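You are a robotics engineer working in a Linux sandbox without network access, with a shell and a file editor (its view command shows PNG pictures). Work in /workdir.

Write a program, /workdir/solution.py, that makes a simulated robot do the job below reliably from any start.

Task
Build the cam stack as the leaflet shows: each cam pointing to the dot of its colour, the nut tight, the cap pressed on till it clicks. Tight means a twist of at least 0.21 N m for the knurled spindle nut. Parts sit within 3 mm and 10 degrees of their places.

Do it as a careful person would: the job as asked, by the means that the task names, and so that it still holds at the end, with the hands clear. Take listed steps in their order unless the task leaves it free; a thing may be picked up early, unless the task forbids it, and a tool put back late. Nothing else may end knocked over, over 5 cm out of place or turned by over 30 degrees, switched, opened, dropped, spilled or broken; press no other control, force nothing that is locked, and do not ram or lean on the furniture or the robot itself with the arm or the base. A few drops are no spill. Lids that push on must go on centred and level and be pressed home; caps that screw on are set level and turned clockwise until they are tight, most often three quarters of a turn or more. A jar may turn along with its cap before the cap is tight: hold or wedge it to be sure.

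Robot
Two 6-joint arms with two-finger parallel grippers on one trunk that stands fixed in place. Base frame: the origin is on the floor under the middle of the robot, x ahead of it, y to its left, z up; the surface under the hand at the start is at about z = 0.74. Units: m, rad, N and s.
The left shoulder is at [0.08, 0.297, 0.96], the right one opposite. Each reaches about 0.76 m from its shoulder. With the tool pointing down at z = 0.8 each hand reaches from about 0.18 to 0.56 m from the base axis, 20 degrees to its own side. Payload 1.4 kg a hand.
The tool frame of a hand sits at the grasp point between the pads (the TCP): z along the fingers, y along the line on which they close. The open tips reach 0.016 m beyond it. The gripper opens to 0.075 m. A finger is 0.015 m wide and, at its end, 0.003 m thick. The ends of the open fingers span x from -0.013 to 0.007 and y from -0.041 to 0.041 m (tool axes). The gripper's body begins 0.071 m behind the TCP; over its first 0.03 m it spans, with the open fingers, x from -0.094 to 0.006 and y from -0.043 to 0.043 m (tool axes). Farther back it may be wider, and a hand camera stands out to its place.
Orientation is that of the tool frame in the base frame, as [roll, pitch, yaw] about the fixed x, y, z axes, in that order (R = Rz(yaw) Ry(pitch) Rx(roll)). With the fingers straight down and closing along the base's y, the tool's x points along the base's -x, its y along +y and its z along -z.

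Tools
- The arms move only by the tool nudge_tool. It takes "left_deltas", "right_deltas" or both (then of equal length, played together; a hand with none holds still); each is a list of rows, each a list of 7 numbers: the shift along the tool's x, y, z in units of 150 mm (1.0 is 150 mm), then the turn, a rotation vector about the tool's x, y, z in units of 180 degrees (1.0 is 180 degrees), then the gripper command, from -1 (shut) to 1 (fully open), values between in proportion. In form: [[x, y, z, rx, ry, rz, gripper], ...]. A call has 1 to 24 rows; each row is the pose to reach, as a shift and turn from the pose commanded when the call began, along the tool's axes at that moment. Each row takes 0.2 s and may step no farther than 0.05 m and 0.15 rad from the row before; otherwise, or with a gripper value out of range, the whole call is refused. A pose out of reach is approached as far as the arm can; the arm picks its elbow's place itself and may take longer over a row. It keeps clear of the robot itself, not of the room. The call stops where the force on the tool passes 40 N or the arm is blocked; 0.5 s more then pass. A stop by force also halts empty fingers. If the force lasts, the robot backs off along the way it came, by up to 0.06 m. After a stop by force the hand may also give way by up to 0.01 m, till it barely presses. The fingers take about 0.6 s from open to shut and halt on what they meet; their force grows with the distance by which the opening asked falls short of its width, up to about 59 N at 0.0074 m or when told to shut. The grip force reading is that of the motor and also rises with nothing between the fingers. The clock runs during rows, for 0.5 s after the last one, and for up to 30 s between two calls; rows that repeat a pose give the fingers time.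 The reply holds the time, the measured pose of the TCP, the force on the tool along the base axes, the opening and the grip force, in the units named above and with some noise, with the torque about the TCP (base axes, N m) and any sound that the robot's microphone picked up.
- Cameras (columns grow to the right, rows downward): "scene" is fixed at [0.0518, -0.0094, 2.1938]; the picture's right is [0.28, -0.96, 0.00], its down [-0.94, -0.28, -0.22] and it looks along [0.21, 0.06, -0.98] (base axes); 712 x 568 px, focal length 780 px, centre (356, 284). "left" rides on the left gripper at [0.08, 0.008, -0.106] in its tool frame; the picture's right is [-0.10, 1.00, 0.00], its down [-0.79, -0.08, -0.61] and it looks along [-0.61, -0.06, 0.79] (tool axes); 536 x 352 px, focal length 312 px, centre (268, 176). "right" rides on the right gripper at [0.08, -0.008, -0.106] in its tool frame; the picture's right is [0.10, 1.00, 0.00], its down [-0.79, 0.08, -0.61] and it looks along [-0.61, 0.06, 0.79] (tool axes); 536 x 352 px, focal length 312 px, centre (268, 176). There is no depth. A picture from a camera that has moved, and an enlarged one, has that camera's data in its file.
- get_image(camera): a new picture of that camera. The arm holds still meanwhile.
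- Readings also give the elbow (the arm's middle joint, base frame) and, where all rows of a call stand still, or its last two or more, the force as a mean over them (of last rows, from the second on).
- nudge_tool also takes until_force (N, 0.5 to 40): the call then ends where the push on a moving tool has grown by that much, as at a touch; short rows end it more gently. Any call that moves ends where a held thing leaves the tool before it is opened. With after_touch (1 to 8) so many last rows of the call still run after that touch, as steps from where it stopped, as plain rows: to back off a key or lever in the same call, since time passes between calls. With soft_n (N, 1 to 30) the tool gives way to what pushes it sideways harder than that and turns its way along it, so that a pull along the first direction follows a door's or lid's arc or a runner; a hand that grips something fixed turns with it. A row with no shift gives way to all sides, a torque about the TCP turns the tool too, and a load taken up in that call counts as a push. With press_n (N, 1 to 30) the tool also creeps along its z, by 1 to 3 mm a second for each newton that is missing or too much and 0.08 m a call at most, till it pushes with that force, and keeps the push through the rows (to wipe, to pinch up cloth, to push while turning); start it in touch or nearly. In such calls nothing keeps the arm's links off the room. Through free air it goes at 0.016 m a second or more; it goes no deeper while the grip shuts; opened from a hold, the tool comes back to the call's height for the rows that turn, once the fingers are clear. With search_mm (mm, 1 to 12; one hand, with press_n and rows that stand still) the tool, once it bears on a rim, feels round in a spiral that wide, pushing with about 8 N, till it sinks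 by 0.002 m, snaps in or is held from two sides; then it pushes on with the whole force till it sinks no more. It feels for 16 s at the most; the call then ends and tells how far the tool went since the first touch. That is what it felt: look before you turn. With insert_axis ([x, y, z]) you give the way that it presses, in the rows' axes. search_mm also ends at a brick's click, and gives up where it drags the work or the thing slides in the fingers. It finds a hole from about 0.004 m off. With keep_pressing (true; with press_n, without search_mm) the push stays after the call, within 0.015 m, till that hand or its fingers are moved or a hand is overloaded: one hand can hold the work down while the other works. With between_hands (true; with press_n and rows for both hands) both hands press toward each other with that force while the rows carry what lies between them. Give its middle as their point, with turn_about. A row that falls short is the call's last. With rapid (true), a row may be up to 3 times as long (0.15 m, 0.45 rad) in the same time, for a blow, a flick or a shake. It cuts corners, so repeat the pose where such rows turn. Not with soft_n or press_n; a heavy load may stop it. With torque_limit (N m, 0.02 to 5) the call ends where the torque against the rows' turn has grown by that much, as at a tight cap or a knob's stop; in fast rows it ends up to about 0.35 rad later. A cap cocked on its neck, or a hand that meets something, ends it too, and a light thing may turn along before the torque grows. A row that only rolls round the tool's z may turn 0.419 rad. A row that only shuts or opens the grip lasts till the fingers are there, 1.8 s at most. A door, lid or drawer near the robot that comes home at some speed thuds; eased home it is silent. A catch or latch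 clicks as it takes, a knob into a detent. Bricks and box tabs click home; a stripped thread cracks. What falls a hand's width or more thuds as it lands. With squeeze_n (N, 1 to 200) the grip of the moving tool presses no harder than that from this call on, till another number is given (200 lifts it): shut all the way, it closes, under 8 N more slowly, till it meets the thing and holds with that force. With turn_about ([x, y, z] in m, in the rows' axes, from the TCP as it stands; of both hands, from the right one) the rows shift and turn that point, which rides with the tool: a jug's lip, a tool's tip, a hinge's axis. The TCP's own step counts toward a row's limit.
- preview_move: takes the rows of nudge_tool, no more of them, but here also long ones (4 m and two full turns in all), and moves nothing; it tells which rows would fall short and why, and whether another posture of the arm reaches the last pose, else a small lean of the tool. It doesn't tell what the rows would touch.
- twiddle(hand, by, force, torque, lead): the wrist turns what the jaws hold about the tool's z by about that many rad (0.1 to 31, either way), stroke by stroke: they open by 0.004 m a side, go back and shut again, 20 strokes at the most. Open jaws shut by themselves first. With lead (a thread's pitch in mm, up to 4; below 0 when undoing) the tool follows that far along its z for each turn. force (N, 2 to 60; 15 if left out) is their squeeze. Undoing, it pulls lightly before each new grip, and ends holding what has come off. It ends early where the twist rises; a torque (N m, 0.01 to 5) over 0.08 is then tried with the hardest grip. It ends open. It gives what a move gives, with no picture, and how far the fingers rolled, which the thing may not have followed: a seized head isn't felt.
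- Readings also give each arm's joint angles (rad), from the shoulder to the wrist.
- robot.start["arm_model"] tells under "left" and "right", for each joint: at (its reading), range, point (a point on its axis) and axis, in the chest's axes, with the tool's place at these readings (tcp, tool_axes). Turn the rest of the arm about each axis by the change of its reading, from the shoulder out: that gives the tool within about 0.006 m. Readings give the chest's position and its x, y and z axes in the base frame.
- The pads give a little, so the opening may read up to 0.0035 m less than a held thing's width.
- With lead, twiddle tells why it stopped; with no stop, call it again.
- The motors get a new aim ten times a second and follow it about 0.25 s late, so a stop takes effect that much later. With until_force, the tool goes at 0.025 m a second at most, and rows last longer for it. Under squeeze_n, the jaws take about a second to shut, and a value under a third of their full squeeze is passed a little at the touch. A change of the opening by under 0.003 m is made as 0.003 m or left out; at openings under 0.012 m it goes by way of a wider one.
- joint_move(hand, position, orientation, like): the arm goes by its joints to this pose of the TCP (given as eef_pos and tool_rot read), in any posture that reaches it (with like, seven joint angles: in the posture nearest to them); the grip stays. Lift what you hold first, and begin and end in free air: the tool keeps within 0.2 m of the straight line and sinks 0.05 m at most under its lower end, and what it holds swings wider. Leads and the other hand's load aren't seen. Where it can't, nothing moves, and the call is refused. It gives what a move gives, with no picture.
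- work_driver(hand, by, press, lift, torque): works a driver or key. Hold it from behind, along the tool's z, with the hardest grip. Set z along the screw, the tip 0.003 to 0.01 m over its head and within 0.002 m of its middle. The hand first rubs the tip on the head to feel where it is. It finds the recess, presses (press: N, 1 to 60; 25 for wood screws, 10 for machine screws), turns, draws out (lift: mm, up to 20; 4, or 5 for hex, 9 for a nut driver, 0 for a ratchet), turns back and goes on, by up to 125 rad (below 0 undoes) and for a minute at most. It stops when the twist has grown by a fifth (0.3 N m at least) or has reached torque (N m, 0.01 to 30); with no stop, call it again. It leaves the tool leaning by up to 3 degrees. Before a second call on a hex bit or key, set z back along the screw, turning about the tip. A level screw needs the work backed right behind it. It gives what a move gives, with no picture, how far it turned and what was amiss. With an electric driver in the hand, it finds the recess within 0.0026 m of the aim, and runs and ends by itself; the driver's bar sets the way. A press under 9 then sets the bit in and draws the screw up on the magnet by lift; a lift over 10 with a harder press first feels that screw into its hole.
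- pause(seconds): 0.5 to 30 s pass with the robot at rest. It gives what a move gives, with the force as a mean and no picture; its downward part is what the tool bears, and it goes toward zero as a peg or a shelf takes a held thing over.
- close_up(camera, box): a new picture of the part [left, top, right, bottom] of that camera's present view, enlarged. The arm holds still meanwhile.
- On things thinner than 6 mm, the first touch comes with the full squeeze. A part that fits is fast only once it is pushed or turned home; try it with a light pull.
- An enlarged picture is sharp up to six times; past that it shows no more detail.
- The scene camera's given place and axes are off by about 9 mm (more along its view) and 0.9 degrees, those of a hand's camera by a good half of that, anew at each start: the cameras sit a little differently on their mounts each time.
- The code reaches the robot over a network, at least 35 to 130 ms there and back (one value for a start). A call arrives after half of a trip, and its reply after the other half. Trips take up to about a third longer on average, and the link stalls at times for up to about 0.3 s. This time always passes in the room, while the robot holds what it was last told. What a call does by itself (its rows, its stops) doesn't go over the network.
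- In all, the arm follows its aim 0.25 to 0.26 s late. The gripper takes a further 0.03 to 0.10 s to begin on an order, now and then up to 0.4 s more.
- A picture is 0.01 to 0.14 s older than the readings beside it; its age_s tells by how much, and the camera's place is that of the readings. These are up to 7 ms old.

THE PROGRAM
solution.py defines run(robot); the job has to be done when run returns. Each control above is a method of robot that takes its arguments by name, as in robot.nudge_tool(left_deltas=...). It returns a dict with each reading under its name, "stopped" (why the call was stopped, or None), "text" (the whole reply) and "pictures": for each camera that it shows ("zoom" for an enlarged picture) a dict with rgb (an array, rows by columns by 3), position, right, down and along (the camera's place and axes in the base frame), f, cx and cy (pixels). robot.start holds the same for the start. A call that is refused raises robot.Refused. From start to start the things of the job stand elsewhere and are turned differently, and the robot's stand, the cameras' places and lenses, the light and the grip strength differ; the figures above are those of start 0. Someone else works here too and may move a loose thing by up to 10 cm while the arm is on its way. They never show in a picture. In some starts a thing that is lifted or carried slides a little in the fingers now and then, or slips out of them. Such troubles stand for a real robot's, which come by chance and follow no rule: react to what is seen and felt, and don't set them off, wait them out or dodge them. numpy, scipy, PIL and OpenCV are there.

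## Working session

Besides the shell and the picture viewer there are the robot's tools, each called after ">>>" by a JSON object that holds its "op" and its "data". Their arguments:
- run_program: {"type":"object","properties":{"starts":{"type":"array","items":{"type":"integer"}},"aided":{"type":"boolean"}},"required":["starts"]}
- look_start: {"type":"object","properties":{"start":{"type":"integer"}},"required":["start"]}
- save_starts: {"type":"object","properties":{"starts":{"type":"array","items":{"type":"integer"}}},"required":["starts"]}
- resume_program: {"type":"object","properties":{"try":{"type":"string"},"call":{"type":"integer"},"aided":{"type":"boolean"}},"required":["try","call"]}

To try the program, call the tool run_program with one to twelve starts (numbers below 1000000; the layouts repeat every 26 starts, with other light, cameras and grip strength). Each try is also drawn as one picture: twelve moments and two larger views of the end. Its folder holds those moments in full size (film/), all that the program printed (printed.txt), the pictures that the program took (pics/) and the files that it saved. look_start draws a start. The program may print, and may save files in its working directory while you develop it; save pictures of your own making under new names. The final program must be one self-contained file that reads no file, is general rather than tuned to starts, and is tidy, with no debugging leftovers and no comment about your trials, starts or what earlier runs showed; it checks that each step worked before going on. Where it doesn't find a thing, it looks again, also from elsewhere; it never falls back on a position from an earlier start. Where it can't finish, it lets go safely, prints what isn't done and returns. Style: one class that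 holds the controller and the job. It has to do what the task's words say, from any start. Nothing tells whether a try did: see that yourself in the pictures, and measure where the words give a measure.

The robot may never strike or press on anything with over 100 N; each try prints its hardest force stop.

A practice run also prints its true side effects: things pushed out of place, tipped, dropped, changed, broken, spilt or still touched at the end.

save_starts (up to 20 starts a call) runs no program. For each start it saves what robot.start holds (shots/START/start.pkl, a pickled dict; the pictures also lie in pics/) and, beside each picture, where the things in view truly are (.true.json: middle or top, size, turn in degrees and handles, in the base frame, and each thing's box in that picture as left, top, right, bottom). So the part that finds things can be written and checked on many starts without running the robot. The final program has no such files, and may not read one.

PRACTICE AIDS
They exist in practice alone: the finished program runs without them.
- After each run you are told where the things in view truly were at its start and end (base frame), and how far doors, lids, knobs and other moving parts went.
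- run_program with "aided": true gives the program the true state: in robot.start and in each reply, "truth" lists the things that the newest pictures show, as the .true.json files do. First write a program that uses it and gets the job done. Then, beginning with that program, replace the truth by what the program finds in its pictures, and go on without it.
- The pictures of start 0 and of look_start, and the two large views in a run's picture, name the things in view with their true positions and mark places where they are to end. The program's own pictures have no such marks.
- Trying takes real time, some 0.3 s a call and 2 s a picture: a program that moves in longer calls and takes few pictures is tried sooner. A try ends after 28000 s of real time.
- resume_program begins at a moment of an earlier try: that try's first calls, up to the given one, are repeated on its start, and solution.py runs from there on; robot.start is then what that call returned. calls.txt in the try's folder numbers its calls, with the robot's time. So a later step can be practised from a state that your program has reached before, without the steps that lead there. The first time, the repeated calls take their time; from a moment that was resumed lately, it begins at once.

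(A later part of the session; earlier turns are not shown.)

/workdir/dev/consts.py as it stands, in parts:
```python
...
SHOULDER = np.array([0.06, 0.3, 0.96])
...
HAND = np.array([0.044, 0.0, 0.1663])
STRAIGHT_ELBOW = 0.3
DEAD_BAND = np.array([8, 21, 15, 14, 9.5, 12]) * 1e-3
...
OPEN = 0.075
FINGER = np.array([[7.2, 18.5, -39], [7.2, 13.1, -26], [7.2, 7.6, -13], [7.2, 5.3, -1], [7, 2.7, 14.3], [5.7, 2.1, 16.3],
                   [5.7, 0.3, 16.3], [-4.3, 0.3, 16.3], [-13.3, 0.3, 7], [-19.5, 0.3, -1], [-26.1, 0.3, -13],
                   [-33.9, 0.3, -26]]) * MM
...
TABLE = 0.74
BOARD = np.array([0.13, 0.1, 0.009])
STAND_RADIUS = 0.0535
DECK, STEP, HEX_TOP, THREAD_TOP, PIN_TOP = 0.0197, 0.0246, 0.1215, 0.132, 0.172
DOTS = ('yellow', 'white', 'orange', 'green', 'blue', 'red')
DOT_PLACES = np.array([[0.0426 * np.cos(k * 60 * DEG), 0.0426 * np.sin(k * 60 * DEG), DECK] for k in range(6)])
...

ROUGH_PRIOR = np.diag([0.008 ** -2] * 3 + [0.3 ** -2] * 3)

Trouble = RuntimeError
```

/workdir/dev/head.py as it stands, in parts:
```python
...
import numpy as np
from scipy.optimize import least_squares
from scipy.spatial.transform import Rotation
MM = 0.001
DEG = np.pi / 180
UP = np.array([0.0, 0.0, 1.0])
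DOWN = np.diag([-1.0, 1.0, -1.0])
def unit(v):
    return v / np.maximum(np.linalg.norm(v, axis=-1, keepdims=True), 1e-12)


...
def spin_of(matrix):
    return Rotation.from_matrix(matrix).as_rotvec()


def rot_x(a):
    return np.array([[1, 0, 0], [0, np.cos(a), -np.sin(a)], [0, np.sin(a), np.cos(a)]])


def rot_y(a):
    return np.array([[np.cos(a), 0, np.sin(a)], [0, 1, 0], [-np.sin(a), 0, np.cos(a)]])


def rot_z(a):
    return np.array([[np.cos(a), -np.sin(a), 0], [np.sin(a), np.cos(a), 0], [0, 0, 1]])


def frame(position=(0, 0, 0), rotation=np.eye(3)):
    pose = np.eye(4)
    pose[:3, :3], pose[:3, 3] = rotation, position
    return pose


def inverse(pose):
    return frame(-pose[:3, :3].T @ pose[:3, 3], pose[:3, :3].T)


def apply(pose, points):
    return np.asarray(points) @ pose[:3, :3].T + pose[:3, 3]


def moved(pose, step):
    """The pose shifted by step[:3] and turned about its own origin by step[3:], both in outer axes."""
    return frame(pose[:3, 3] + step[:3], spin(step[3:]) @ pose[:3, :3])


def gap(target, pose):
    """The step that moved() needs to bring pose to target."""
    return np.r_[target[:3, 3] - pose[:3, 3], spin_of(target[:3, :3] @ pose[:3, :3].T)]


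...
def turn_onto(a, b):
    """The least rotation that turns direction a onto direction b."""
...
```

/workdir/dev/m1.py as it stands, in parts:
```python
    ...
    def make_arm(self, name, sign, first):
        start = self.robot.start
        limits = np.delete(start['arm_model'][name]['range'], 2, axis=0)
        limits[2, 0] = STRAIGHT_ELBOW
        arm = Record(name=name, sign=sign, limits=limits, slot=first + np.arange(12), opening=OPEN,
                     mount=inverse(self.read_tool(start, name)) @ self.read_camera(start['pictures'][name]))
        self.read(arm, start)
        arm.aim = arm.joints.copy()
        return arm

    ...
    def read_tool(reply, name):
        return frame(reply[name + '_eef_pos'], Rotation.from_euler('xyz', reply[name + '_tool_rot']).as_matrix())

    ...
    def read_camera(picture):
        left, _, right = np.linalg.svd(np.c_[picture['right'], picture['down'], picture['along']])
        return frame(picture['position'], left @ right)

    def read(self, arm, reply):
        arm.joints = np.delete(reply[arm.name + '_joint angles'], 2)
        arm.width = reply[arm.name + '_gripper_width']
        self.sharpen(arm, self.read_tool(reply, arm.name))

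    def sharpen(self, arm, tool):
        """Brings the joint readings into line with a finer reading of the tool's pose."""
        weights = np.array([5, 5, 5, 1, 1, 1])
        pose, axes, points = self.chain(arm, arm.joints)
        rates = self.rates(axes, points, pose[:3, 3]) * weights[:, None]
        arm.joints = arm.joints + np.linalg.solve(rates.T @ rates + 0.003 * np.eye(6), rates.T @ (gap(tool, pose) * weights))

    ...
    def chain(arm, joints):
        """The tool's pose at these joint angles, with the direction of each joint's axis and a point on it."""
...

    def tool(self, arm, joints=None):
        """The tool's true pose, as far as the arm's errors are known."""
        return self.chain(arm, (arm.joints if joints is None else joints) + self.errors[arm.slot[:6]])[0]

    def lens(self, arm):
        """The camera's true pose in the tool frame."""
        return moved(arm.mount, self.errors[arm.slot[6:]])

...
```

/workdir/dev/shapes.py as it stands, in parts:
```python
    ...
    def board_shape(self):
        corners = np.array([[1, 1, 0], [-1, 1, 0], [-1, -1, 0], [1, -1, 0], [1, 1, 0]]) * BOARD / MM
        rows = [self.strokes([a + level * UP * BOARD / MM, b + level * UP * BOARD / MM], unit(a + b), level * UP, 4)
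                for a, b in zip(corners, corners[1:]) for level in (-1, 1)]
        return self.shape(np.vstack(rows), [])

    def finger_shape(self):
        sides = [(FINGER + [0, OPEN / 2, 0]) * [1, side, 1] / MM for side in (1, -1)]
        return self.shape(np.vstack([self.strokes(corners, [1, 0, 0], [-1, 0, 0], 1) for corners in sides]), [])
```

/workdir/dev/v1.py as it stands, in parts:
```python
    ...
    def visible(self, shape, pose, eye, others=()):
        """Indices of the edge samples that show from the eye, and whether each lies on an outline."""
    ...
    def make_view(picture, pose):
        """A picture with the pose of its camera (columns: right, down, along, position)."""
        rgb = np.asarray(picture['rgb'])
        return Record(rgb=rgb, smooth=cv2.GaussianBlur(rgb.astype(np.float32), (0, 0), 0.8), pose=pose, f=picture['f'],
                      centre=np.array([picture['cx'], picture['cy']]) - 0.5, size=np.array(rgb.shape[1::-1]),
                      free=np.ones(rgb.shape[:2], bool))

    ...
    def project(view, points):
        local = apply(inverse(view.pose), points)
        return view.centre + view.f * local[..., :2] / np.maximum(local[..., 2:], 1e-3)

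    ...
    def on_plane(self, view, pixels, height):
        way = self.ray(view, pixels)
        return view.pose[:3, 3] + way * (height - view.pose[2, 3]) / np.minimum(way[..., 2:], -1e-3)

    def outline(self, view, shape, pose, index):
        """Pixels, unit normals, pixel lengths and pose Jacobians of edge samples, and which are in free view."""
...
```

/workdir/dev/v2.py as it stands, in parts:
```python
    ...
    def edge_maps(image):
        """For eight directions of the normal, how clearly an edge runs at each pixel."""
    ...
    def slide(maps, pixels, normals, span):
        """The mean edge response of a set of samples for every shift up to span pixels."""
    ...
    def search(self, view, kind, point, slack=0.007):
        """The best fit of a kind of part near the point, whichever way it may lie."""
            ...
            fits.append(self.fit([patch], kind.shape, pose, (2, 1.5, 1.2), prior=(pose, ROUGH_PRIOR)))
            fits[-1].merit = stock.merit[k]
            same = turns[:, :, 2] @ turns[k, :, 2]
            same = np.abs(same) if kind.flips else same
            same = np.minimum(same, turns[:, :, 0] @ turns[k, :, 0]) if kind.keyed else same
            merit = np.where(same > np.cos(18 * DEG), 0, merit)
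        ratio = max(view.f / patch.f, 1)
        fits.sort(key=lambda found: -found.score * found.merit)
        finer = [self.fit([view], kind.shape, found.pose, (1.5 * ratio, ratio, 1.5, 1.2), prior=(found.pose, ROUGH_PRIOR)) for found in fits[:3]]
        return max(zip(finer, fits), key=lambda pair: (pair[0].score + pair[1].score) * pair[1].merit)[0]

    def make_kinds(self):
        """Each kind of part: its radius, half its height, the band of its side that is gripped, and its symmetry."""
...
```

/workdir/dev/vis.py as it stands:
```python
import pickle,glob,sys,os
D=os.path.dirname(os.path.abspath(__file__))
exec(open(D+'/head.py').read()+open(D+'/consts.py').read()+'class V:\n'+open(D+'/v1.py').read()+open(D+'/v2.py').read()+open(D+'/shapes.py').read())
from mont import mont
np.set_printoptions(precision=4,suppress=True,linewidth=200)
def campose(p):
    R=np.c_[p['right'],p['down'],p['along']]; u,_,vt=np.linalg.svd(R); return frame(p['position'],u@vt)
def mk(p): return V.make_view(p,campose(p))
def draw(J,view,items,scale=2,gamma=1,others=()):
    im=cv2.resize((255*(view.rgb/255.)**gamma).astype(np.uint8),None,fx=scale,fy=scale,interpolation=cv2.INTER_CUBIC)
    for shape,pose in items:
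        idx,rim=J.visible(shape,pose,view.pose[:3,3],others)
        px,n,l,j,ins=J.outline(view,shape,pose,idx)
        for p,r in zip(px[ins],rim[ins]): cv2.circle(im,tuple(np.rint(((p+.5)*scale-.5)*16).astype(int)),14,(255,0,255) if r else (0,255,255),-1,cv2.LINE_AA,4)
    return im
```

View /tmp/a.png

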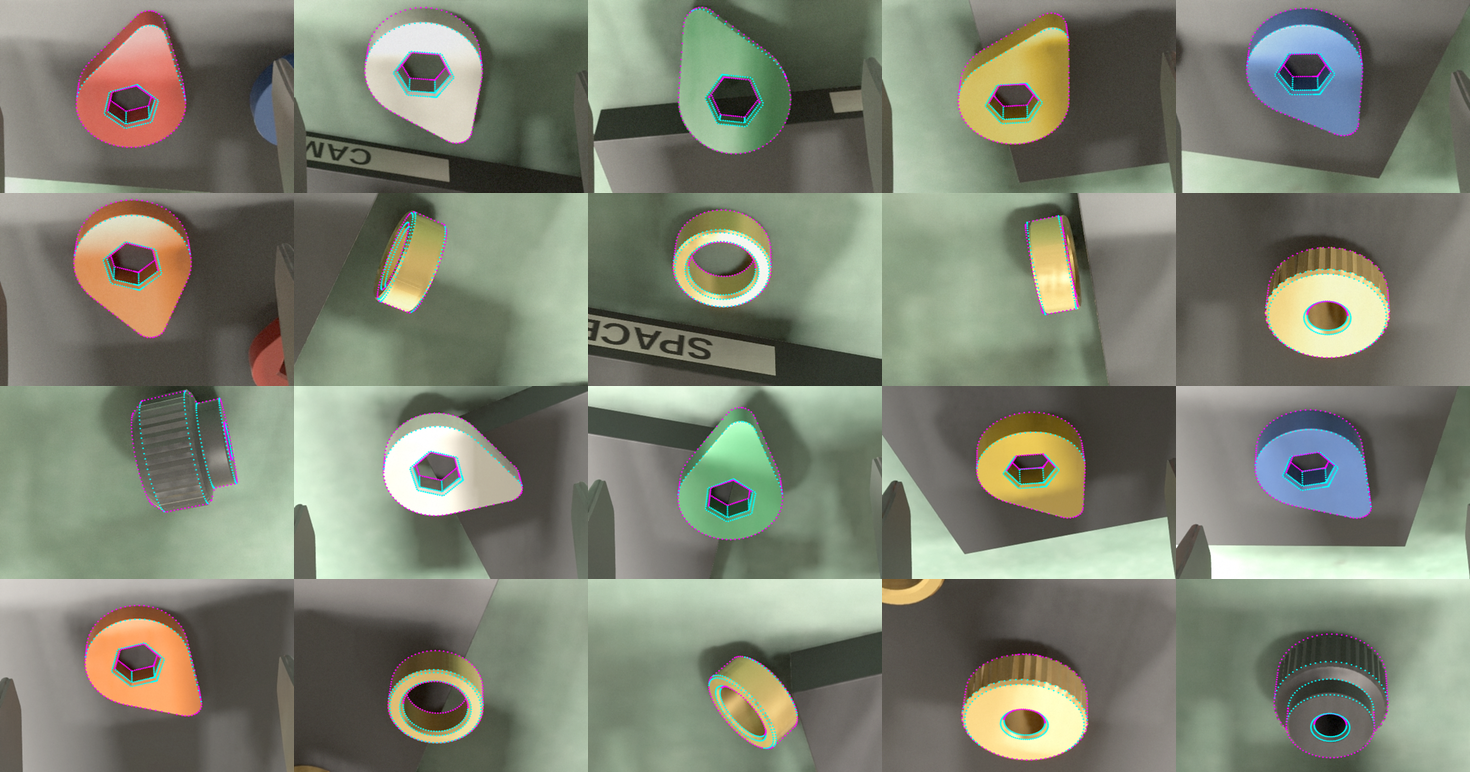

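```bash
cd /workdir/dev; cat > p3.py <<'E'
from vis import *
import json
J=V(); K=J.make_kinds(); R=[]
pts=np.array([[13*np.cos(a),13*np.sin(a),4.5] for a in np.arange(12)*30*DEG]+[[18,0,4.5],[23,0,4.5]])*MM
def ch(c): c=np.log(np.asarray(c,float)+8); return np.array([c[...,0]-c[...,2],c[...,1]-(c[...,0]+c[...,2])/2]).T
for s in range(40):
    r=pickle.load(open(f'../shots/{s}/start.pkl','rb'))
    for h in ('left','right'):
        v=mk(r['pictures'][h]); im=v.smooth[:260]; c=ch(im.reshape(-1,3)); lum=im.mean(2).ravel()
        g=(c[:,1]>.09)&(lum>60)&(abs(c[:,0])<.5); table=np.median(im.reshape(-1,3)[g],0)
        fing=np.median(np.r_[v.smooth[240:260,110:140].reshape(-1,3),v.smooth[240:260,400:430].reshape(-1,3)],0)
        b=(abs(c[:,1])<.06)&(lum>fing.mean()*1.5)&(lum<table.mean()*.75); board=np.median(im.reshape(-1,3)[b],0)
        R.append(('table',table,table,board,fing)); R.append(('board',board,table,board,fing)); R.append(('fing',fing,table,board,fing))
        for t in json.load(open(f'../shots/{s}/pics/000_{h}.true.json'))['things']:
            if 'box' in t and t['name'].endswith(' cam'):
                b=t['box']; P=J.on_plane(v,[(b[0]+b[2])/2,(b[1]+b[3])/2],t['centre'][2]); f=J.search(v,K['cam'],P)
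                if f.score>.6:
                    px=np.rint(J.project(v,apply(f.pose,pts))).astype(int); px=np.clip(px,0,v.size-1); R.append((t['name'][:-4],np.median(v.smooth[px[:,1],px[:,0]],0),table,board,fing))
pickle.dump(R,open('colours.pkl','wb'))
E
python3 p3.py; cat > p4.py <<'E'
import pickle,numpy as np,cv2
np.set_printoptions(precision=2,suppress=True,linewidth=200)
R=pickle.load(open('colours.pkl','rb'))
def ch(c): c=np.log(np.asarray(c,float)+8); return np.array([c[...,0]-c[...,2],c[...,1]-(c[...,0]+c[...,2])/2]).T
for n in ('table','board','fing','red','orange','yellow','green','blue','white'):
    A=np.array([x[1:] for x in R if x[0]==n]); c=ch(A[:,0]); o=[]
    for d in (c,c-ch(A[:,1])+[0.03,.2]):
        hue=np.degrees(np.arctan2(d[:,1],d[:,0]*.866)); o+=['hue',np.percentile(hue if n!='blue' else hue%360,[0,50,100]).round(),'sat',np.percentile(np.hypot(d[:,1],d[:,0]*.866),[0,5,50,100])]
    print(n,len(A),*o,'lum',np.percentile(A[:,0].mean(1)/A[:,1].mean(1),[0,50,100]),*( ['c',c.min(0),c.mean(0),c.max(0)] if n in('table','board','fing') else []))
E
python3 p4.py
```

```text
table 80 hue [ 44.  83. 132.] sat [0.14 0.16 0.18 0.27] hue [83. 83. 83.] sat [0.2 0.2 0.2 0.2] lum [1. 1. 1.] c [-0.17  0.14] [0.03 0.17] [0.22 0.21]
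board 80 hue [-129.   10.  173.] sat [0.01 0.02 0.07 0.28] hue [ 9. 27. 39.] sat [0.06 0.06 0.07 0.27] lum [0.34 0.63 0.71] c [-0.1  -0.02] [0.09 0.01] [0.32 0.04]
fing 80 hue [ -1.  14. 139.] sat [0.04 0.08 0.17 0.35] hue [ 9. 19. 52.] sat [0.13 0.15 0.19 0.27] lum [0.1  0.18 0.31] c [-0.03 -0.  ] [0.2  0.04] [0.4 0.1]
red 35 hue [-26. -22.  -5.] sat [0.27 0.36 1.02 1.21] hue [-22. -21.   1.] sat [0.3  0.31 1.04 1.16] lum [0.29 0.93 1.07]
orange 40 hue [-3.  2. 12.] sat [0.27 0.39 0.7  1.01] hue [-1.  4. 19.] sat [0.32 0.39 0.72 1.09] lum [0.52 1.27 1.48]
yellow 41 hue [ 4. 26. 33.] sat [0.11 0.26 0.7  1.19] hue [16. 27. 35.] sat [0.12 0.27 0.74 1.18] lum [0.36 1.5  1.77]
green 37 hue [-19. 100. 114.] sat [0.2  0.24 0.5  0.66] hue [-10. 102. 107.] sat [0.21 0.26 0.52 0.67] lum [0.34 0.94 1.45]
blue 41 hue [174. 182. 190.] sat [0.3  0.4  0.69 0.81] hue [174. 180. 187.] sat [0.3  0.43 0.68 0.79] lum [0.35 0.99 1.16]
white 48 hue [-82.  28. 179.] sat [0.   0.   0.03 0.24] hue [ 13.  49. 164.] sat [0.   0.02 0.07 0.13] lum [0.89 1.74 2.23]
```

```bash
cd /workdir/dev; python3 - <<'E'
s=open('m1.py').read()
s=s.replace("slot=first + np.arange(12), opening=OPEN,\n                     mount=inverse(self.read_tool(start, name)) @ self.read_camera(start['pictures'][name]))",
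"slot=first + np.arange(18), opening=OPEN, held=None,\n                     camera=self.make_view(start['pictures'][name], None), cast=np.zeros(2),\n                     mount=inverse(self.read_tool(start, name)) @ self.read_camera(start['pictures'][name]))")
s=s.replace("self.errors[arm.slot[:6]]","self.bias(arm)").replace("self.errors[arm.slot[6:]]","self.errors[arm.slot[12:]]")
s=s.replace("""    def tool(self, arm, joints=None):""","""    def bias(self, arm):
        return self.errors[arm.slot[:6]] + self.errors[arm.slot[6:12]]

    def tool(self, arm, joints=None):""")
open('m1.py','w').write(s)
s=open('v2.py').read()
s=s.replace("""        finer = [self.fit([view], kind.shape, found.pose, (1.5 * ratio, ratio, 1.5, 1.2), prior=(found.pose, ROUGH_PRIOR)) for found in fits[:3]]
        return max(zip(finer, fits), key=lambda pair: (pair[0].score + pair[1].score) * pair[1].merit)[0]
""","""        way = unit(point - view.pose[:3, 3])
        axis = fits[0].pose[:3, 2]
        mirrored = moved(fits[0].pose, np.r_[0, 0, 0, spin_of(turn_onto(axis, axis - 2 * (axis @ way) * way))])
        if abs(axis @ way) < 0.4:
            fits[2] = Record(pose=mirrored, merit=fits[0].merit)
        finer = []
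        for rough in fits[:3]:
            finer.append(self.fit([view], kind.shape, rough.pose, (1.5 * ratio, ratio, 1.5, 1.2), prior=(rough.pose, ROUGH_PRIOR)))
            finer[-1].merit = rough.merit
        return max(finer, key=lambda found: found.score * found.merit)
""")
open('v2.py','w').write(s)
s=open('consts.py').read()
s=s.replace("STRAIGHT_ELBOW = 0.3","STRAIGHT_ELBOW = 0.42").replace("ROUGH_PRIOR =","""HUES = dict(red=-22 * DEG, orange=2 * DEG, yellow=26 * DEG, green=102 * DEG, blue=180 * DEG)
TABLE_TINT = np.array([0.03, 0.17])

# The map of the table, and how far a first guess of a part's pose is trusted.
CELL = 0.004
GRID = np.dstack(np.mgrid[0.1:0.9:CELL, -0.72:0.72:CELL])
ROUGH_PRIOR =""").replace("Trouble = RuntimeError\n","")
open('consts.py','w').write(s)
s=open('head.py').read()
s=s.replace("from scipy.optimize import least_squares","from scipy.optimize import linear_sum_assignment")
s=s.rstrip()+'''


def aimed(azimuth, tilt, roll=0.0):
    """The tool pointing down, its fingers tilted out toward the azimuth and then rolled to the side."""
    return rot_z(azimuth) @ rot_y(-tilt) @ rot_x(roll) @ DOWN


def raised(pose, height):
    return frame(pose[:3, 3] + height * UP, pose[:3, :3])


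def heading(vector):
    return np.arctan2(vector[1], vector[0])

'''
open('head.py','w').write(s)
E
cat > v3.py <<'E'

    # ------------------------------------------------------------- calibration

    @property
    def stand(self):
        return frame([*self.errors[-3:-1], TABLE], rot_z(self.errors[-1]))

    def forget(self, indices, spread):
        """Lets these errors be found anew."""
        self.doubt[indices, :] = self.doubt[:, indices] = 0
        self.doubt[indices, indices] = np.square(spread)

    def sensitivity(self, view, place, target):
        """How the errors shift a thing seen at the place against the stand, the table or the fingers."""
        arm = view.arm
        tool, axes, points = self.chain(arm, view.joints + self.bias(arm))
        rates = np.zeros((6, len(self.errors)))
        rates[:3, arm.slot[12:15]] = tool[:3, :3]
        rates[:, arm.slot[15:]] = self.rates(tool[:3, :3].T, view.pose[:3, 3], place)
        if target != 'fingers':
            rates[:, arm.slot[:12]] = np.tile(self.rates(axes, points, place), 2)
        if target == 'stand':
            rates[[0, 1, 5], [-3, -2, -1]] = -1
        return rates

    def learn(self, views, found, target, expected=None, loose=np.zeros(6)):
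        """Updates the arm's errors from a fit whose true pose is known but for the loose directions."""
        view = views[0]
        local = inverse(view.pose) @ found.pose
        sight = np.r_[found.pose[:3, 3] - view.pose[:3, 3], 0, 0, 0]
        noise = np.linalg.inv(found.info + np.eye(6)) + np.diag(FIT_NOISE ** 2 + loose ** 2) + np.outer(sight, sight) * 0.004 ** 2
        before = self.errors.copy()
        for _ in range(3):
            seen = self.refresh(view).pose @ local
            rates = self.sensitivity(view, seen[:3, 3], target)
            surprise = gap(self.stand if target == 'stand' else expected, seen) + rates @ (self.errors - before)
            weight = np.linalg.inv(rates @ self.doubt @ rates.T + noise)
            gain = self.doubt @ rates.T @ weight
            self.errors = before + gain @ surprise
        agrees = surprise @ weight @ surprise < 50
        if agrees:
            self.doubt = self.doubt - gain @ rates @ self.doubt
            self.doubt = (self.doubt + self.doubt.T) / 2
        else:
            self.errors = before
        for view in views:
            found.pose = self.refresh(view).pose @ local
        return agrees

    def refresh(self, view):
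        view.pose = self.tool(view.arm, view.joints) @ self.lens(view.arm)
        return view

    def look(self, arm, points=None, pad=12):
        """A new picture from the hand, enlarged around the points if any are given."""
        if points is None:
            picture = self.robot.get_image(camera=arm.name)['pictures'][arm.name]
        else:
            arm.camera.pose, size = self.tool(arm) @ self.lens(arm), arm.camera.size
            pixels = np.clip(self.project(arm.camera, points), 0, size)
            half = np.clip((np.ptp(pixels, axis=0) / 2 + pad) / size, 0.1, 0.5).max() * size
            middle = np.clip((pixels.min(axis=0) + pixels.max(axis=0)) / 2, half, size - half)
            box = np.rint(np.r_[middle - half, middle + half]).astype(int).tolist()
            picture = self.robot.close_up(camera=arm.name, box=box)['pictures']['zoom']
        self.sharpen(arm, self.read_camera(picture) @ inverse(arm.mount))
        view = self.make_view(picture, None)
        view.arm, view.joints = arm, arm.joints
        self.mask_hand(self.refresh(view))
        if points is None:
            tints = self.chroma(view.smooth)[view.free & (view.smooth.mean(axis=2) > 60)]
            tints = tints[(tints[:, 1] > 0.09) & (np.abs(tints[:, 0]) < 0.4)]
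            if len(tints) > 5000:
                arm.cast = np.median(tints, axis=0) - TABLE_TINT
        return view

    def mask_hand(self, view):
        root = np.array([[7.2, 21, -50], [7.2, 21, -75], [7.2, 0.3, -75], [-70, 0.3, -55]]) * MM
        faces = [np.r_[root[1::-1], FINGER[:7], root[2:3]], np.r_[root[2:3], FINGER[6:], root[3:]]]
        faces = [(face + [0, view.arm.width / 2, 0]) * [1, side, 1] for face in faces for side in (1, -1)]
        faces.append(np.array([[8, 70, -53], [8, -70, -53], [8, -70, -85], [8, 70, -85]]) * MM)
        mask = np.zeros(view.free.shape, np.uint8)
        for face in faces:
            corners = np.rint(self.project(view, apply(self.tool(view.arm), face))).astype(np.int32)
            cv2.fillPoly(mask, [corners], 1)
            cv2.polylines(mask, [corners], True, 1, int(view.f / 80) + 2)
        view.free = mask == 0

    def calibrate_camera(self, arm):
        """Finds where the camera sits on the hand from the open fingers' outline."""
        shape = self.finger_shape()
        whole, tool = self.look(arm), self.tool(arm)
        whole.free[:] = True
        pixels, normals = self.outline(whole, shape, tool, np.arange(len(shape.points)))[:2]
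        scores = self.slide(self.edge_maps(whole.rgb), pixels, normals, 36)
        shift = np.array(np.unravel_index(scores.argmax(), scores.shape))[::-1] - 36
        pose = moved(tool, np.r_[whole.pose[:3, :2] @ shift * 0.125 / whole.f, 0, 0, 0])
        belief = np.diag([0.008 ** -2] * 3 + [0.01 ** -2] * 3)
        pose = self.fit([whole], shape, pose, (8, 6, 4, 3, 2), prior=(tool, belief)).pose
        close = self.look(arm, apply(pose, shape.points[shape.points[:, 2] > -0.005]), 6)
        close.free[:] = True
        found = self.fit([whole, close], shape, pose, (3, 2, 1.5, 1.2), prior=(tool, belief))
        return found.score > 0.55 and self.learn([close], found, 'fingers', self.tool(arm))

    # ---------------------------------------------------------------- the stand

    @staticmethod
    def chroma(colours):
        level = np.log(colours + 8)
        return np.stack([0.866 * (level[..., 0] - level[..., 2]), level[..., 1] - (level[..., 0] + level[..., 2]) / 2], axis=-1)

    def from_above(self, view, image, places, height):
        """The image's values at places on a level plane; zero where the view doesn't show them."""
        pixels = self.project(view, np.dstack([places, np.full(places.shape[:2], height)])).astype(np.float32)
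        return cv2.remap((image * view.free).astype(np.float32), np.clip(pixels, -9, 9999), None, cv2.INTER_LINEAR)

    def spot_stand(self, view):
        """Looks all over a view for the stand's ring of dots."""
        places = np.dstack(np.mgrid[0.15:0.8:CELL / 2, -0.45:0.45:CELL / 2])
        tint = self.chroma(view.smooth) - view.arm.cast
        maps = []
        for name in DOTS:
            if name == 'white':
                like = 0.5 * np.log(view.smooth.min(axis=2) + 8) - 1.9
            else:
                turned = tint @ rot_z(HUES[name])[:2, :2]
                like = turned[..., 0] - 2 * np.abs(turned[..., 1])
            like = self.from_above(view, np.maximum(like, 0), places, TABLE + DECK)
            maps.append(np.maximum(cv2.GaussianBlur(like, (0, 0), 2) - 1.3 * cv2.blur(like, (13, 13)), 0))
        wide = [cv2.dilate(level / (level + 0.05), np.ones((4, 4))) for level in maps]
        options = []
        for yaw in np.arange(0, 360, 8) * DEG:
            offsets = np.rint(DOT_PLACES @ rot_z(yaw).T / (CELL / 2)).astype(int)[:, :2]
            total = sum(np.roll(level, -offset, (0, 1)) for level, offset in zip(wide, offsets))[30:-30, 30:-30]
            options.append((total.max(), np.unravel_index(total.argmax(), total.shape) + offsets + 30))
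        total, cells = max(options, key=lambda option: option[0])
        if total < 2:
            return None
        spots, weights = [], []
        for level, (row, column) in zip(maps, cells):
            window = np.s_[row - 5:row + 6, column - 5:column + 6]
            spots.append(np.average(places[window].reshape(-1, 2), axis=0, weights=level[window].ravel() ** 2 + 1e-12) @ [1, 1j])
            weights.append(level[window].max() / (level[window].max() + 0.05) + 1e-3)
        turn, centre = np.polyfit(DOT_PLACES[:, :2] @ [1, 1j], spots, 1, w=np.square(weights))
        deck = view.pose[:3, 3] + ([centre.real, centre.imag, TABLE + DECK] - view.pose[:3, 3]) / abs(turn)
        pose = frame(deck - DECK * UP, rot_z(np.angle(turn)))
        return self.fit([view], self.assembly, pose, (5, 5, 4, 3, 2, 1.5), self.carried(view.arm), (pose, 4 * ROUGH_PRIOR))

    def carried(self, arm):
        return [] if arm.held is None else [(arm.held.kind.shape, self.tool(arm) @ arm.held.grasp)]

    def look_at_stand(self, arm, pose):
        rim = [[x * STAND_RADIUS, y * STAND_RADIUS, DECK] for x, y in ((1, 0), (0, 1), (-1, 0), (0, -1))]
        return self.look(arm, apply(pose, rim + [[0, 0, PIN_TOP + 0.005]]))

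    def track_stand(self, views, pose=None):
        """Fits the stand near where it is thought to be and learns from it. Tells whether it was there."""
        rates = self.sensitivity(views[0], self.stand[:3, 3], 'stand')
        belief = np.linalg.inv(4 * (rates @ self.doubt @ rates.T + np.diag(FIT_NOISE ** 2)))
        prior = (self.stand, belief) if pose is None else (pose, ROUGH_PRIOR)
        found = self.fit(views, self.assembly, prior[0], (8, 5, 3, 2, 1.5, 1.2), self.carried(views[0].arm), prior)
        if found.score < 0.42:
            return False
        if self.learn(views, found, 'stand'):
            return True
        errors, doubt = self.errors.copy(), self.doubt.copy()
        self.errors[-3:] = *found.pose[:2, 3], heading(found.pose[:3, 0])
        self.forget([-3, -2, -1], [0.05, 0.05, 0.3])
        if self.learn(views, found, 'stand'):
            return True
        self.errors, self.doubt = errors, doubt
        return False

    def sight_stand(self, arm, view=None):
        """Searches the hand's whole view for the stand."""
        found = self.spot_stand(view or self.look(arm))
        return found is not None and found.score > 0.3 and self.track_stand([self.look_at_stand(arm, found.pose)], found.pose)

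    # ---------------------------------------------------------------- the table

    def map_table(self, views):
        """Finds the boards, and which cells of the table are bare."""
        greens = [np.clip(((self.chroma(view.smooth) - view.arm.cast)[..., 1] - 0.09) / 0.04, -1, 1) for view in views]
        evidence = np.clip(sum(self.from_above(view, green, GRID, TABLE + BOARD[2]) for view, green in zip(views, greens)), -1, 1)
        self.ground = np.array([self.from_above(view, green, GRID, TABLE) for view, green in zip(views, greens)])
        offsets = np.dstack(np.mgrid[-48:49, -48:49]) * CELL
        yaws = np.arange(0, 180, 4) * DEG
        scores = []
        for yaw in yaws:
            outside = (np.abs(offsets @ rot_z(yaw)[:2, :2]) - BOARD[:2]).max(axis=2)
            border, inside = (outside > 0) & (outside < 0.025), outside < 0
            scores.append(cv2.filter2D(evidence, -1, border / border.sum() - inside / inside.sum(), borderType=cv2.BORDER_CONSTANT))
        scores, self.boards = np.array(scores), []
        while scores.max() > 1.0 and len(self.boards) < 2:
            k, row, column = np.unravel_index(scores.argmax(), scores.shape)
            pose = frame([*GRID[row, column], TABLE + BOARD[2]], rot_z(yaws[k]))
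            belief = np.diag(np.array([0.02, 0.02, 1e-4, 1e-4, 1e-4, 0.1]) ** -2)
            self.boards.append(self.fit(views, self.board_shape(), pose, (6, 4, 3, 2), prior=(pose, belief)).pose)
            scores[:, np.linalg.norm(GRID - GRID[row, column], axis=2) < 0.18] = 0

    def silhouette(self, view, points, grow=0):
        mask = np.zeros(view.free.shape, np.uint8)
        hull = cv2.convexHull(np.rint(np.clip(self.project(view, points), -9999, 9999)).astype(np.int32))
        cv2.fillPoly(mask, [hull], 1)
        if grow:
            cv2.polylines(mask, [hull], True, int(grow > 0), 2 * abs(grow) + 1)
        return mask > 0

    def blobs(self, view):
        """Spots that stand out from the table and the boards: (middle, size, whether merely dark)."""
        tint, light = self.chroma(view.smooth) - view.arm.cast, view.smooth.mean(axis=2)
        vivid = np.hypot(tint[..., 0] - 0.04, tint[..., 1] - np.clip(tint[..., 1], 0, 0.2)) > 0.11 + 3 / light
        on_board, near_board = np.zeros((2, *light.shape), bool)
        for board in self.boards:
            corners = apply(board, np.array(list(itertools.product((1, -1), repeat=3))) * BOARD)
            on_board |= self.silhouette(view, corners[::2], -3)
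            near_board |= self.silhouette(view, corners, 3)
        free = view.free.copy()
        for share in np.arange(0, 1, 0.2):
            layer = self.assembly.points[np.abs(self.assembly.points[:, 2] / PIN_TOP - share - 0.1) < 0.12]
            free &= ~self.silhouette(view, apply(self.stand, layer), 3)
        bright, dark = np.zeros((2, *light.shape), bool)
        for region in (on_board & free, ~near_board & free):
            plain = (region & ~vivid).astype(np.float32)
            usual = cv2.blur(light * plain, (45, 45)) / (cv2.blur(plain, (45, 45)) + 1e-4)
            bright |= region & (light > 1.3 * usual + 8)
            dark |= region & (light < 0.75 * usual - 2)
        ground = near_board | ((tint[..., 1] > 0.09) & ~vivid)
        spots = []
        for mask, merely_dark in (((vivid & free) | bright, False), (dark, True)):
            mask = cv2.morphologyEx(mask.astype(np.uint8), cv2.MORPH_CLOSE, np.ones((3, 3)))
            _, labels, stats, _ = cv2.connectedComponentsWithStats(mask)
            for k in np.flatnonzero(stats[1:, 4] > 12) + 1:
                left, top, width, height, area = stats[k]
                middle = self.on_plane(view, [left + (width - 1) / 2, top + (height - 1) / 2], TABLE + 0.016)
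                scale = (middle - view.pose[:3, 3]) @ view.pose[:3, 2] / view.f
                box = np.s_[max(top - 7, 0):top + height + 7, max(left - 7, 0):left + width + 7]
                around = (labels[box] != k) & free[box]
                if (0.009 < max(width, height) * scale < 0.1 and area * scale ** 2 > 25e-6 and ground[box][around].mean() > 0.6
                        and min(np.linalg.norm(middle[:2] - SHOULDER[:2] * [1, side]) for side in (1, -1)) < 0.7):
                    spots.append((middle, max(width, height) * scale, merely_dark))
        return sorted(spots, key=lambda spot: (spot[2], -spot[1]))

    def identify(self, view, point, names, slack):
        """The part that best explains the view near the point."""
        parts = []
        for name in names:
            kind = self.kinds[name]
            part = self.search(view, kind, point, slack)
            lowest = apply(part.pose, kind.shape.points)[:, 2].min() - TABLE
            afloat = max(-lowest, lowest - 2 * BOARD[2], 0) / np.linalg.norm(point - view.pose[:3, 3])
            part.kind, part.middle, part.grasp, part.tries = kind, apply(part.pose, kind.shape.middle), None, 0
            part.merit *= part.score * min(part.seen + 0.2, 1) * (kind.shape.span / 0.015) ** 0.25 * np.exp(-(afloat / 0.08) ** 2)
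            parts.append(part)
        part = max(parts, key=lambda part: part.merit)
        part.tint = self.tint_of(view, part)
        return part

    def tint_of(self, view, part):
        """The colour of the more vivid half of the surfaces that the part shows."""
        shape = part.kind.shape
        points = shape.points[self.visible(shape, part.pose, view.pose[:3, 3])[0]]
        points = points[np.linalg.norm(points[:, :2], axis=1) > 0.9 * part.kind.radius] * [0.8, 0.8, 1]
        pixels = np.clip(np.rint(self.project(view, apply(part.pose, points))).astype(int), 0, view.size - 1)
        colours = view.smooth[pixels[:, 1], pixels[:, 0]]
        tints = self.chroma(colours[colours.max(axis=1) >= 0.6 * np.percentile(colours.max(axis=1), 80)]) - view.arm.cast
        strength = np.linalg.norm(tints, axis=1)
        return np.median(tints[strength >= np.percentile(strength, 30)], axis=0)

    def list_parts(self, views):
        """Lists the loose parts that the views show, each from the view that shows it best."""
        spots = [(view, *spot) for view in views for spot in self.blobs(view)]
        spots.sort(key=lambda spot: (spot[3], np.linalg.norm(spot[1] - spot[0].pose[:3, 3]) - 2 * spot[2]))
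        parts = []
        for view, middle, size, merely_dark in spots:
            if any(part.merit > 0.55 and np.linalg.norm(part.middle[:2] - middle[:2]) < part.kind.shape.span + 0.002 for part in parts):
                continue
            names = ['cap'] if merely_dark else ['ring', 'sleeve', 'nut'] + ['cam'] * int(size > 0.022)
            part = self.identify(view, middle, names, 0.013 if merely_dark or size > 0.06 else 0.008)
            if part.merit > (0.25 if merely_dark else 0.15):
                parts.append(part)
        self.parts = []
        for part in sorted(parts, key=lambda part: -part.merit):
            if all(np.linalg.norm(part.middle[:2] - other.middle[:2]) > 0.65 * (part.kind.shape.span + other.kind.shape.span) for other in self.parts):
                self.parts.append(part)
E
cat >> consts.py <<'E'
E
python3 - <<'E'
s=open('/workdir/dev/consts.py').read()
s=s.rstrip()+"\nFIT_NOISE = np.array([0.0004] * 3 + [0.003] * 3)\n\n\nclass Trouble(Exception):\n    pass\n\n"
open('/workdir/dev/consts.py','w').write(s.replace("\n\nclass Trouble(Exception):\n    pass\n","\nTrouble = RuntimeError\n"))
E
```

```text
(no output)
```

```bash
cd /workdir; ls dev; cat dev/head.py dev/consts.py
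```

```text
a4.py
base0.py
c1.py
c2.py
c3.py
c4.py
c5.py
colours.pkl
consts.py
e1.py
e2.py
e3.py
e4.py
e5.py
f1.py
f2.py
f3.py
f4.py
fingers.pkl
head.py
k1.py
k2.py
k3.py
k4.py
k5.py
kin0.py
m1.py
mont.py
p1.py
p2.py
p3.py
p4.py
partobs.pkl
shapes.py
shapes_dev.py
standfits.pkl
standfits2.pkl
t0.py
t1.py
top.py
v1.py
v2.py
v3.py
vis.py
import itertools
from types import SimpleNamespace as Record

import cv2
import numpy as np
from scipy.optimize import linear_sum_assignment
from scipy.spatial.transform import Rotation

MM = 0.001
DEG = np.pi / 180
UP = np.array([0.0, 0.0, 1.0])
DOWN = np.diag([-1.0, 1.0, -1.0])


def unit(v):
    return v / np.maximum(np.linalg.norm(v, axis=-1, keepdims=True), 1e-12)


def wrap(angle):
    return (angle + np.pi) % (2 * np.pi) - np.pi


def spin(vector):
    return cv2.Rodrigues(np.asarray(vector, float))[0]


def spin_of(matrix):
    return Rotation.from_matrix(matrix).as_rotvec()


def rot_x(a):
    return np.array([[1, 0, 0], [0, np.cos(a), -np.sin(a)], [0, np.sin(a), np.cos(a)]])


def rot_y(a):
    return np.array([[np.cos(a), 0, np.sin(a)], [0, 1, 0], [-np.sin(a), 0, np.cos(a)]])


def rot_z(a):
    return np.array([[np.cos(a), -np.sin(a), 0], [np.sin(a), np.cos(a), 0], [0, 0, 1]])


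def frame(position=(0, 0, 0), rotation=np.eye(3)):
    pose = np.eye(4)
    pose[:3, :3], pose[:3, 3] = rotation, position
    return pose


def inverse(pose):
    return frame(-pose[:3, :3].T @ pose[:3, 3], pose[:3, :3].T)


def apply(pose, points):
    return np.asarray(points) @ pose[:3, :3].T + pose[:3, 3]


def moved(pose, step):
    """The pose shifted by step[:3] and turned about its own origin by step[3:], both in outer axes."""
    return frame(pose[:3, 3] + step[:3], spin(step[3:]) @ pose[:3, :3])


def gap(target, pose):
    """The step that moved() needs to bring pose to target."""
    return np.r_[target[:3, 3] - pose[:3, 3], spin_of(target[:3, :3] @ pose[:3, :3].T)]


def angle_between(a, b):
    return np.arccos(np.clip(unit(a) @ unit(b), -1, 1))


def turn_onto(a, b):
    """The least rotation that turns direction a onto direction b."""
    axis = np.cross(a, b)
    if np.linalg.norm(axis) < 1e-9:
        axis = np.cross(a, [0.6, 0.48, 0.64])
    return spin(unit(axis) * angle_between(a, b))


def aimed(azimuth, tilt, roll=0.0):
    """The tool pointing down, its fingers tilted out toward the azimuth and then rolled to the side."""
    return rot_z(azimuth) @ rot_y(-tilt) @ rot_x(roll) @ DOWN


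def raised(pose, height):
    return frame(pose[:3, 3] + height * UP, pose[:3, :3])


def heading(vector):
    return np.arctan2(vector[1], vector[0])


# The arm: links in m, and how far friction holds each joint behind its aim, in rad.
SHOULDER = np.array([0.06, 0.3, 0.96])
TURRET = np.array([0.02, 0.0, 0.0])
UPPER_ARM = np.array([0.0, 0.0, 0.264])
FOREARM = np.array([0.245, 0.0, 0.06])
WRIST = np.array([0.0, 0.0, -0.074])
HAND = np.array([0.044, 0.0, 0.1663])
STRAIGHT_ELBOW = 0.42
DEAD_BAND = np.array([8, 21, 15, 14, 9.5, 12]) * 1e-3
LEAST_STEP = np.array([3, 5, 5, 5, 3, 4]) * 1e-3
SCATTER = np.array([2, 3, 3, 2.5, 2, 2]) * 1e-3

# The gripper, in tool axes: a finger's outline as the hand camera sees it, and the middle of its tip.
OPEN = 0.075
FINGER = np.array([[7.2, 18.5, -39], [7.2, 13.1, -26], [7.2, 7.6, -13], [7.2, 5.3, -1], [7, 2.7, 14.3], [5.7, 2.1, 16.3],
                   [5.7, 0.3, 16.3], [-4.3, 0.3, 16.3], [-13.3, 0.3, 7], [-19.5, 0.3, -1], [-26.1, 0.3, -13],
                   [-33.9, 0.3, -26]]) * MM
PAD = np.array([0.001, 0.0, 0.0108])
PAD_HALF = 0.0055

# The kit: heights on the stand above its foot, its dots counter-clockwise, and the leaflet's order.
TABLE = 0.74
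BOARD = np.array([0.13, 0.1, 0.009])
STAND_RADIUS = 0.0535
DECK, STEP, HEX_TOP, THREAD_TOP, PIN_TOP = 0.0197, 0.0246, 0.1215, 0.132, 0.172
DOTS = ('yellow', 'white', 'orange', 'green', 'blue', 'red')
DOT_PLACES = np.array([[0.0426 * np.cos(k * 60 * DEG), 0.0426 * np.sin(k * 60 * DEG), DECK] for k in range(6)])
ORDER = ('red', 'ring', 'white', 'ring', 'green', 'ring', 'yellow', 'ring', 'blue', 'ring', 'orange', 'nut', 'sleeve', 'cap')

HUES = dict(red=-22 * DEG, orange=2 * DEG, yellow=26 * DEG, green=102 * DEG, blue=180 * DEG)
TABLE_TINT = np.array([0.03, 0.17])

# The map of the table, and how far a first guess of a part's pose is trusted.
CELL = 0.004
GRID = np.dstack(np.mgrid[0.1:0.9:CELL, -0.72:0.72:CELL])
ROUGH_PRIOR = np.diag([0.008 ** -2] * 3 + [0.3 ** -2] * 3)
FIT_NOISE = np.array([0.0004] * 3 + [0.003] * 3)

Trouble = RuntimeError
```

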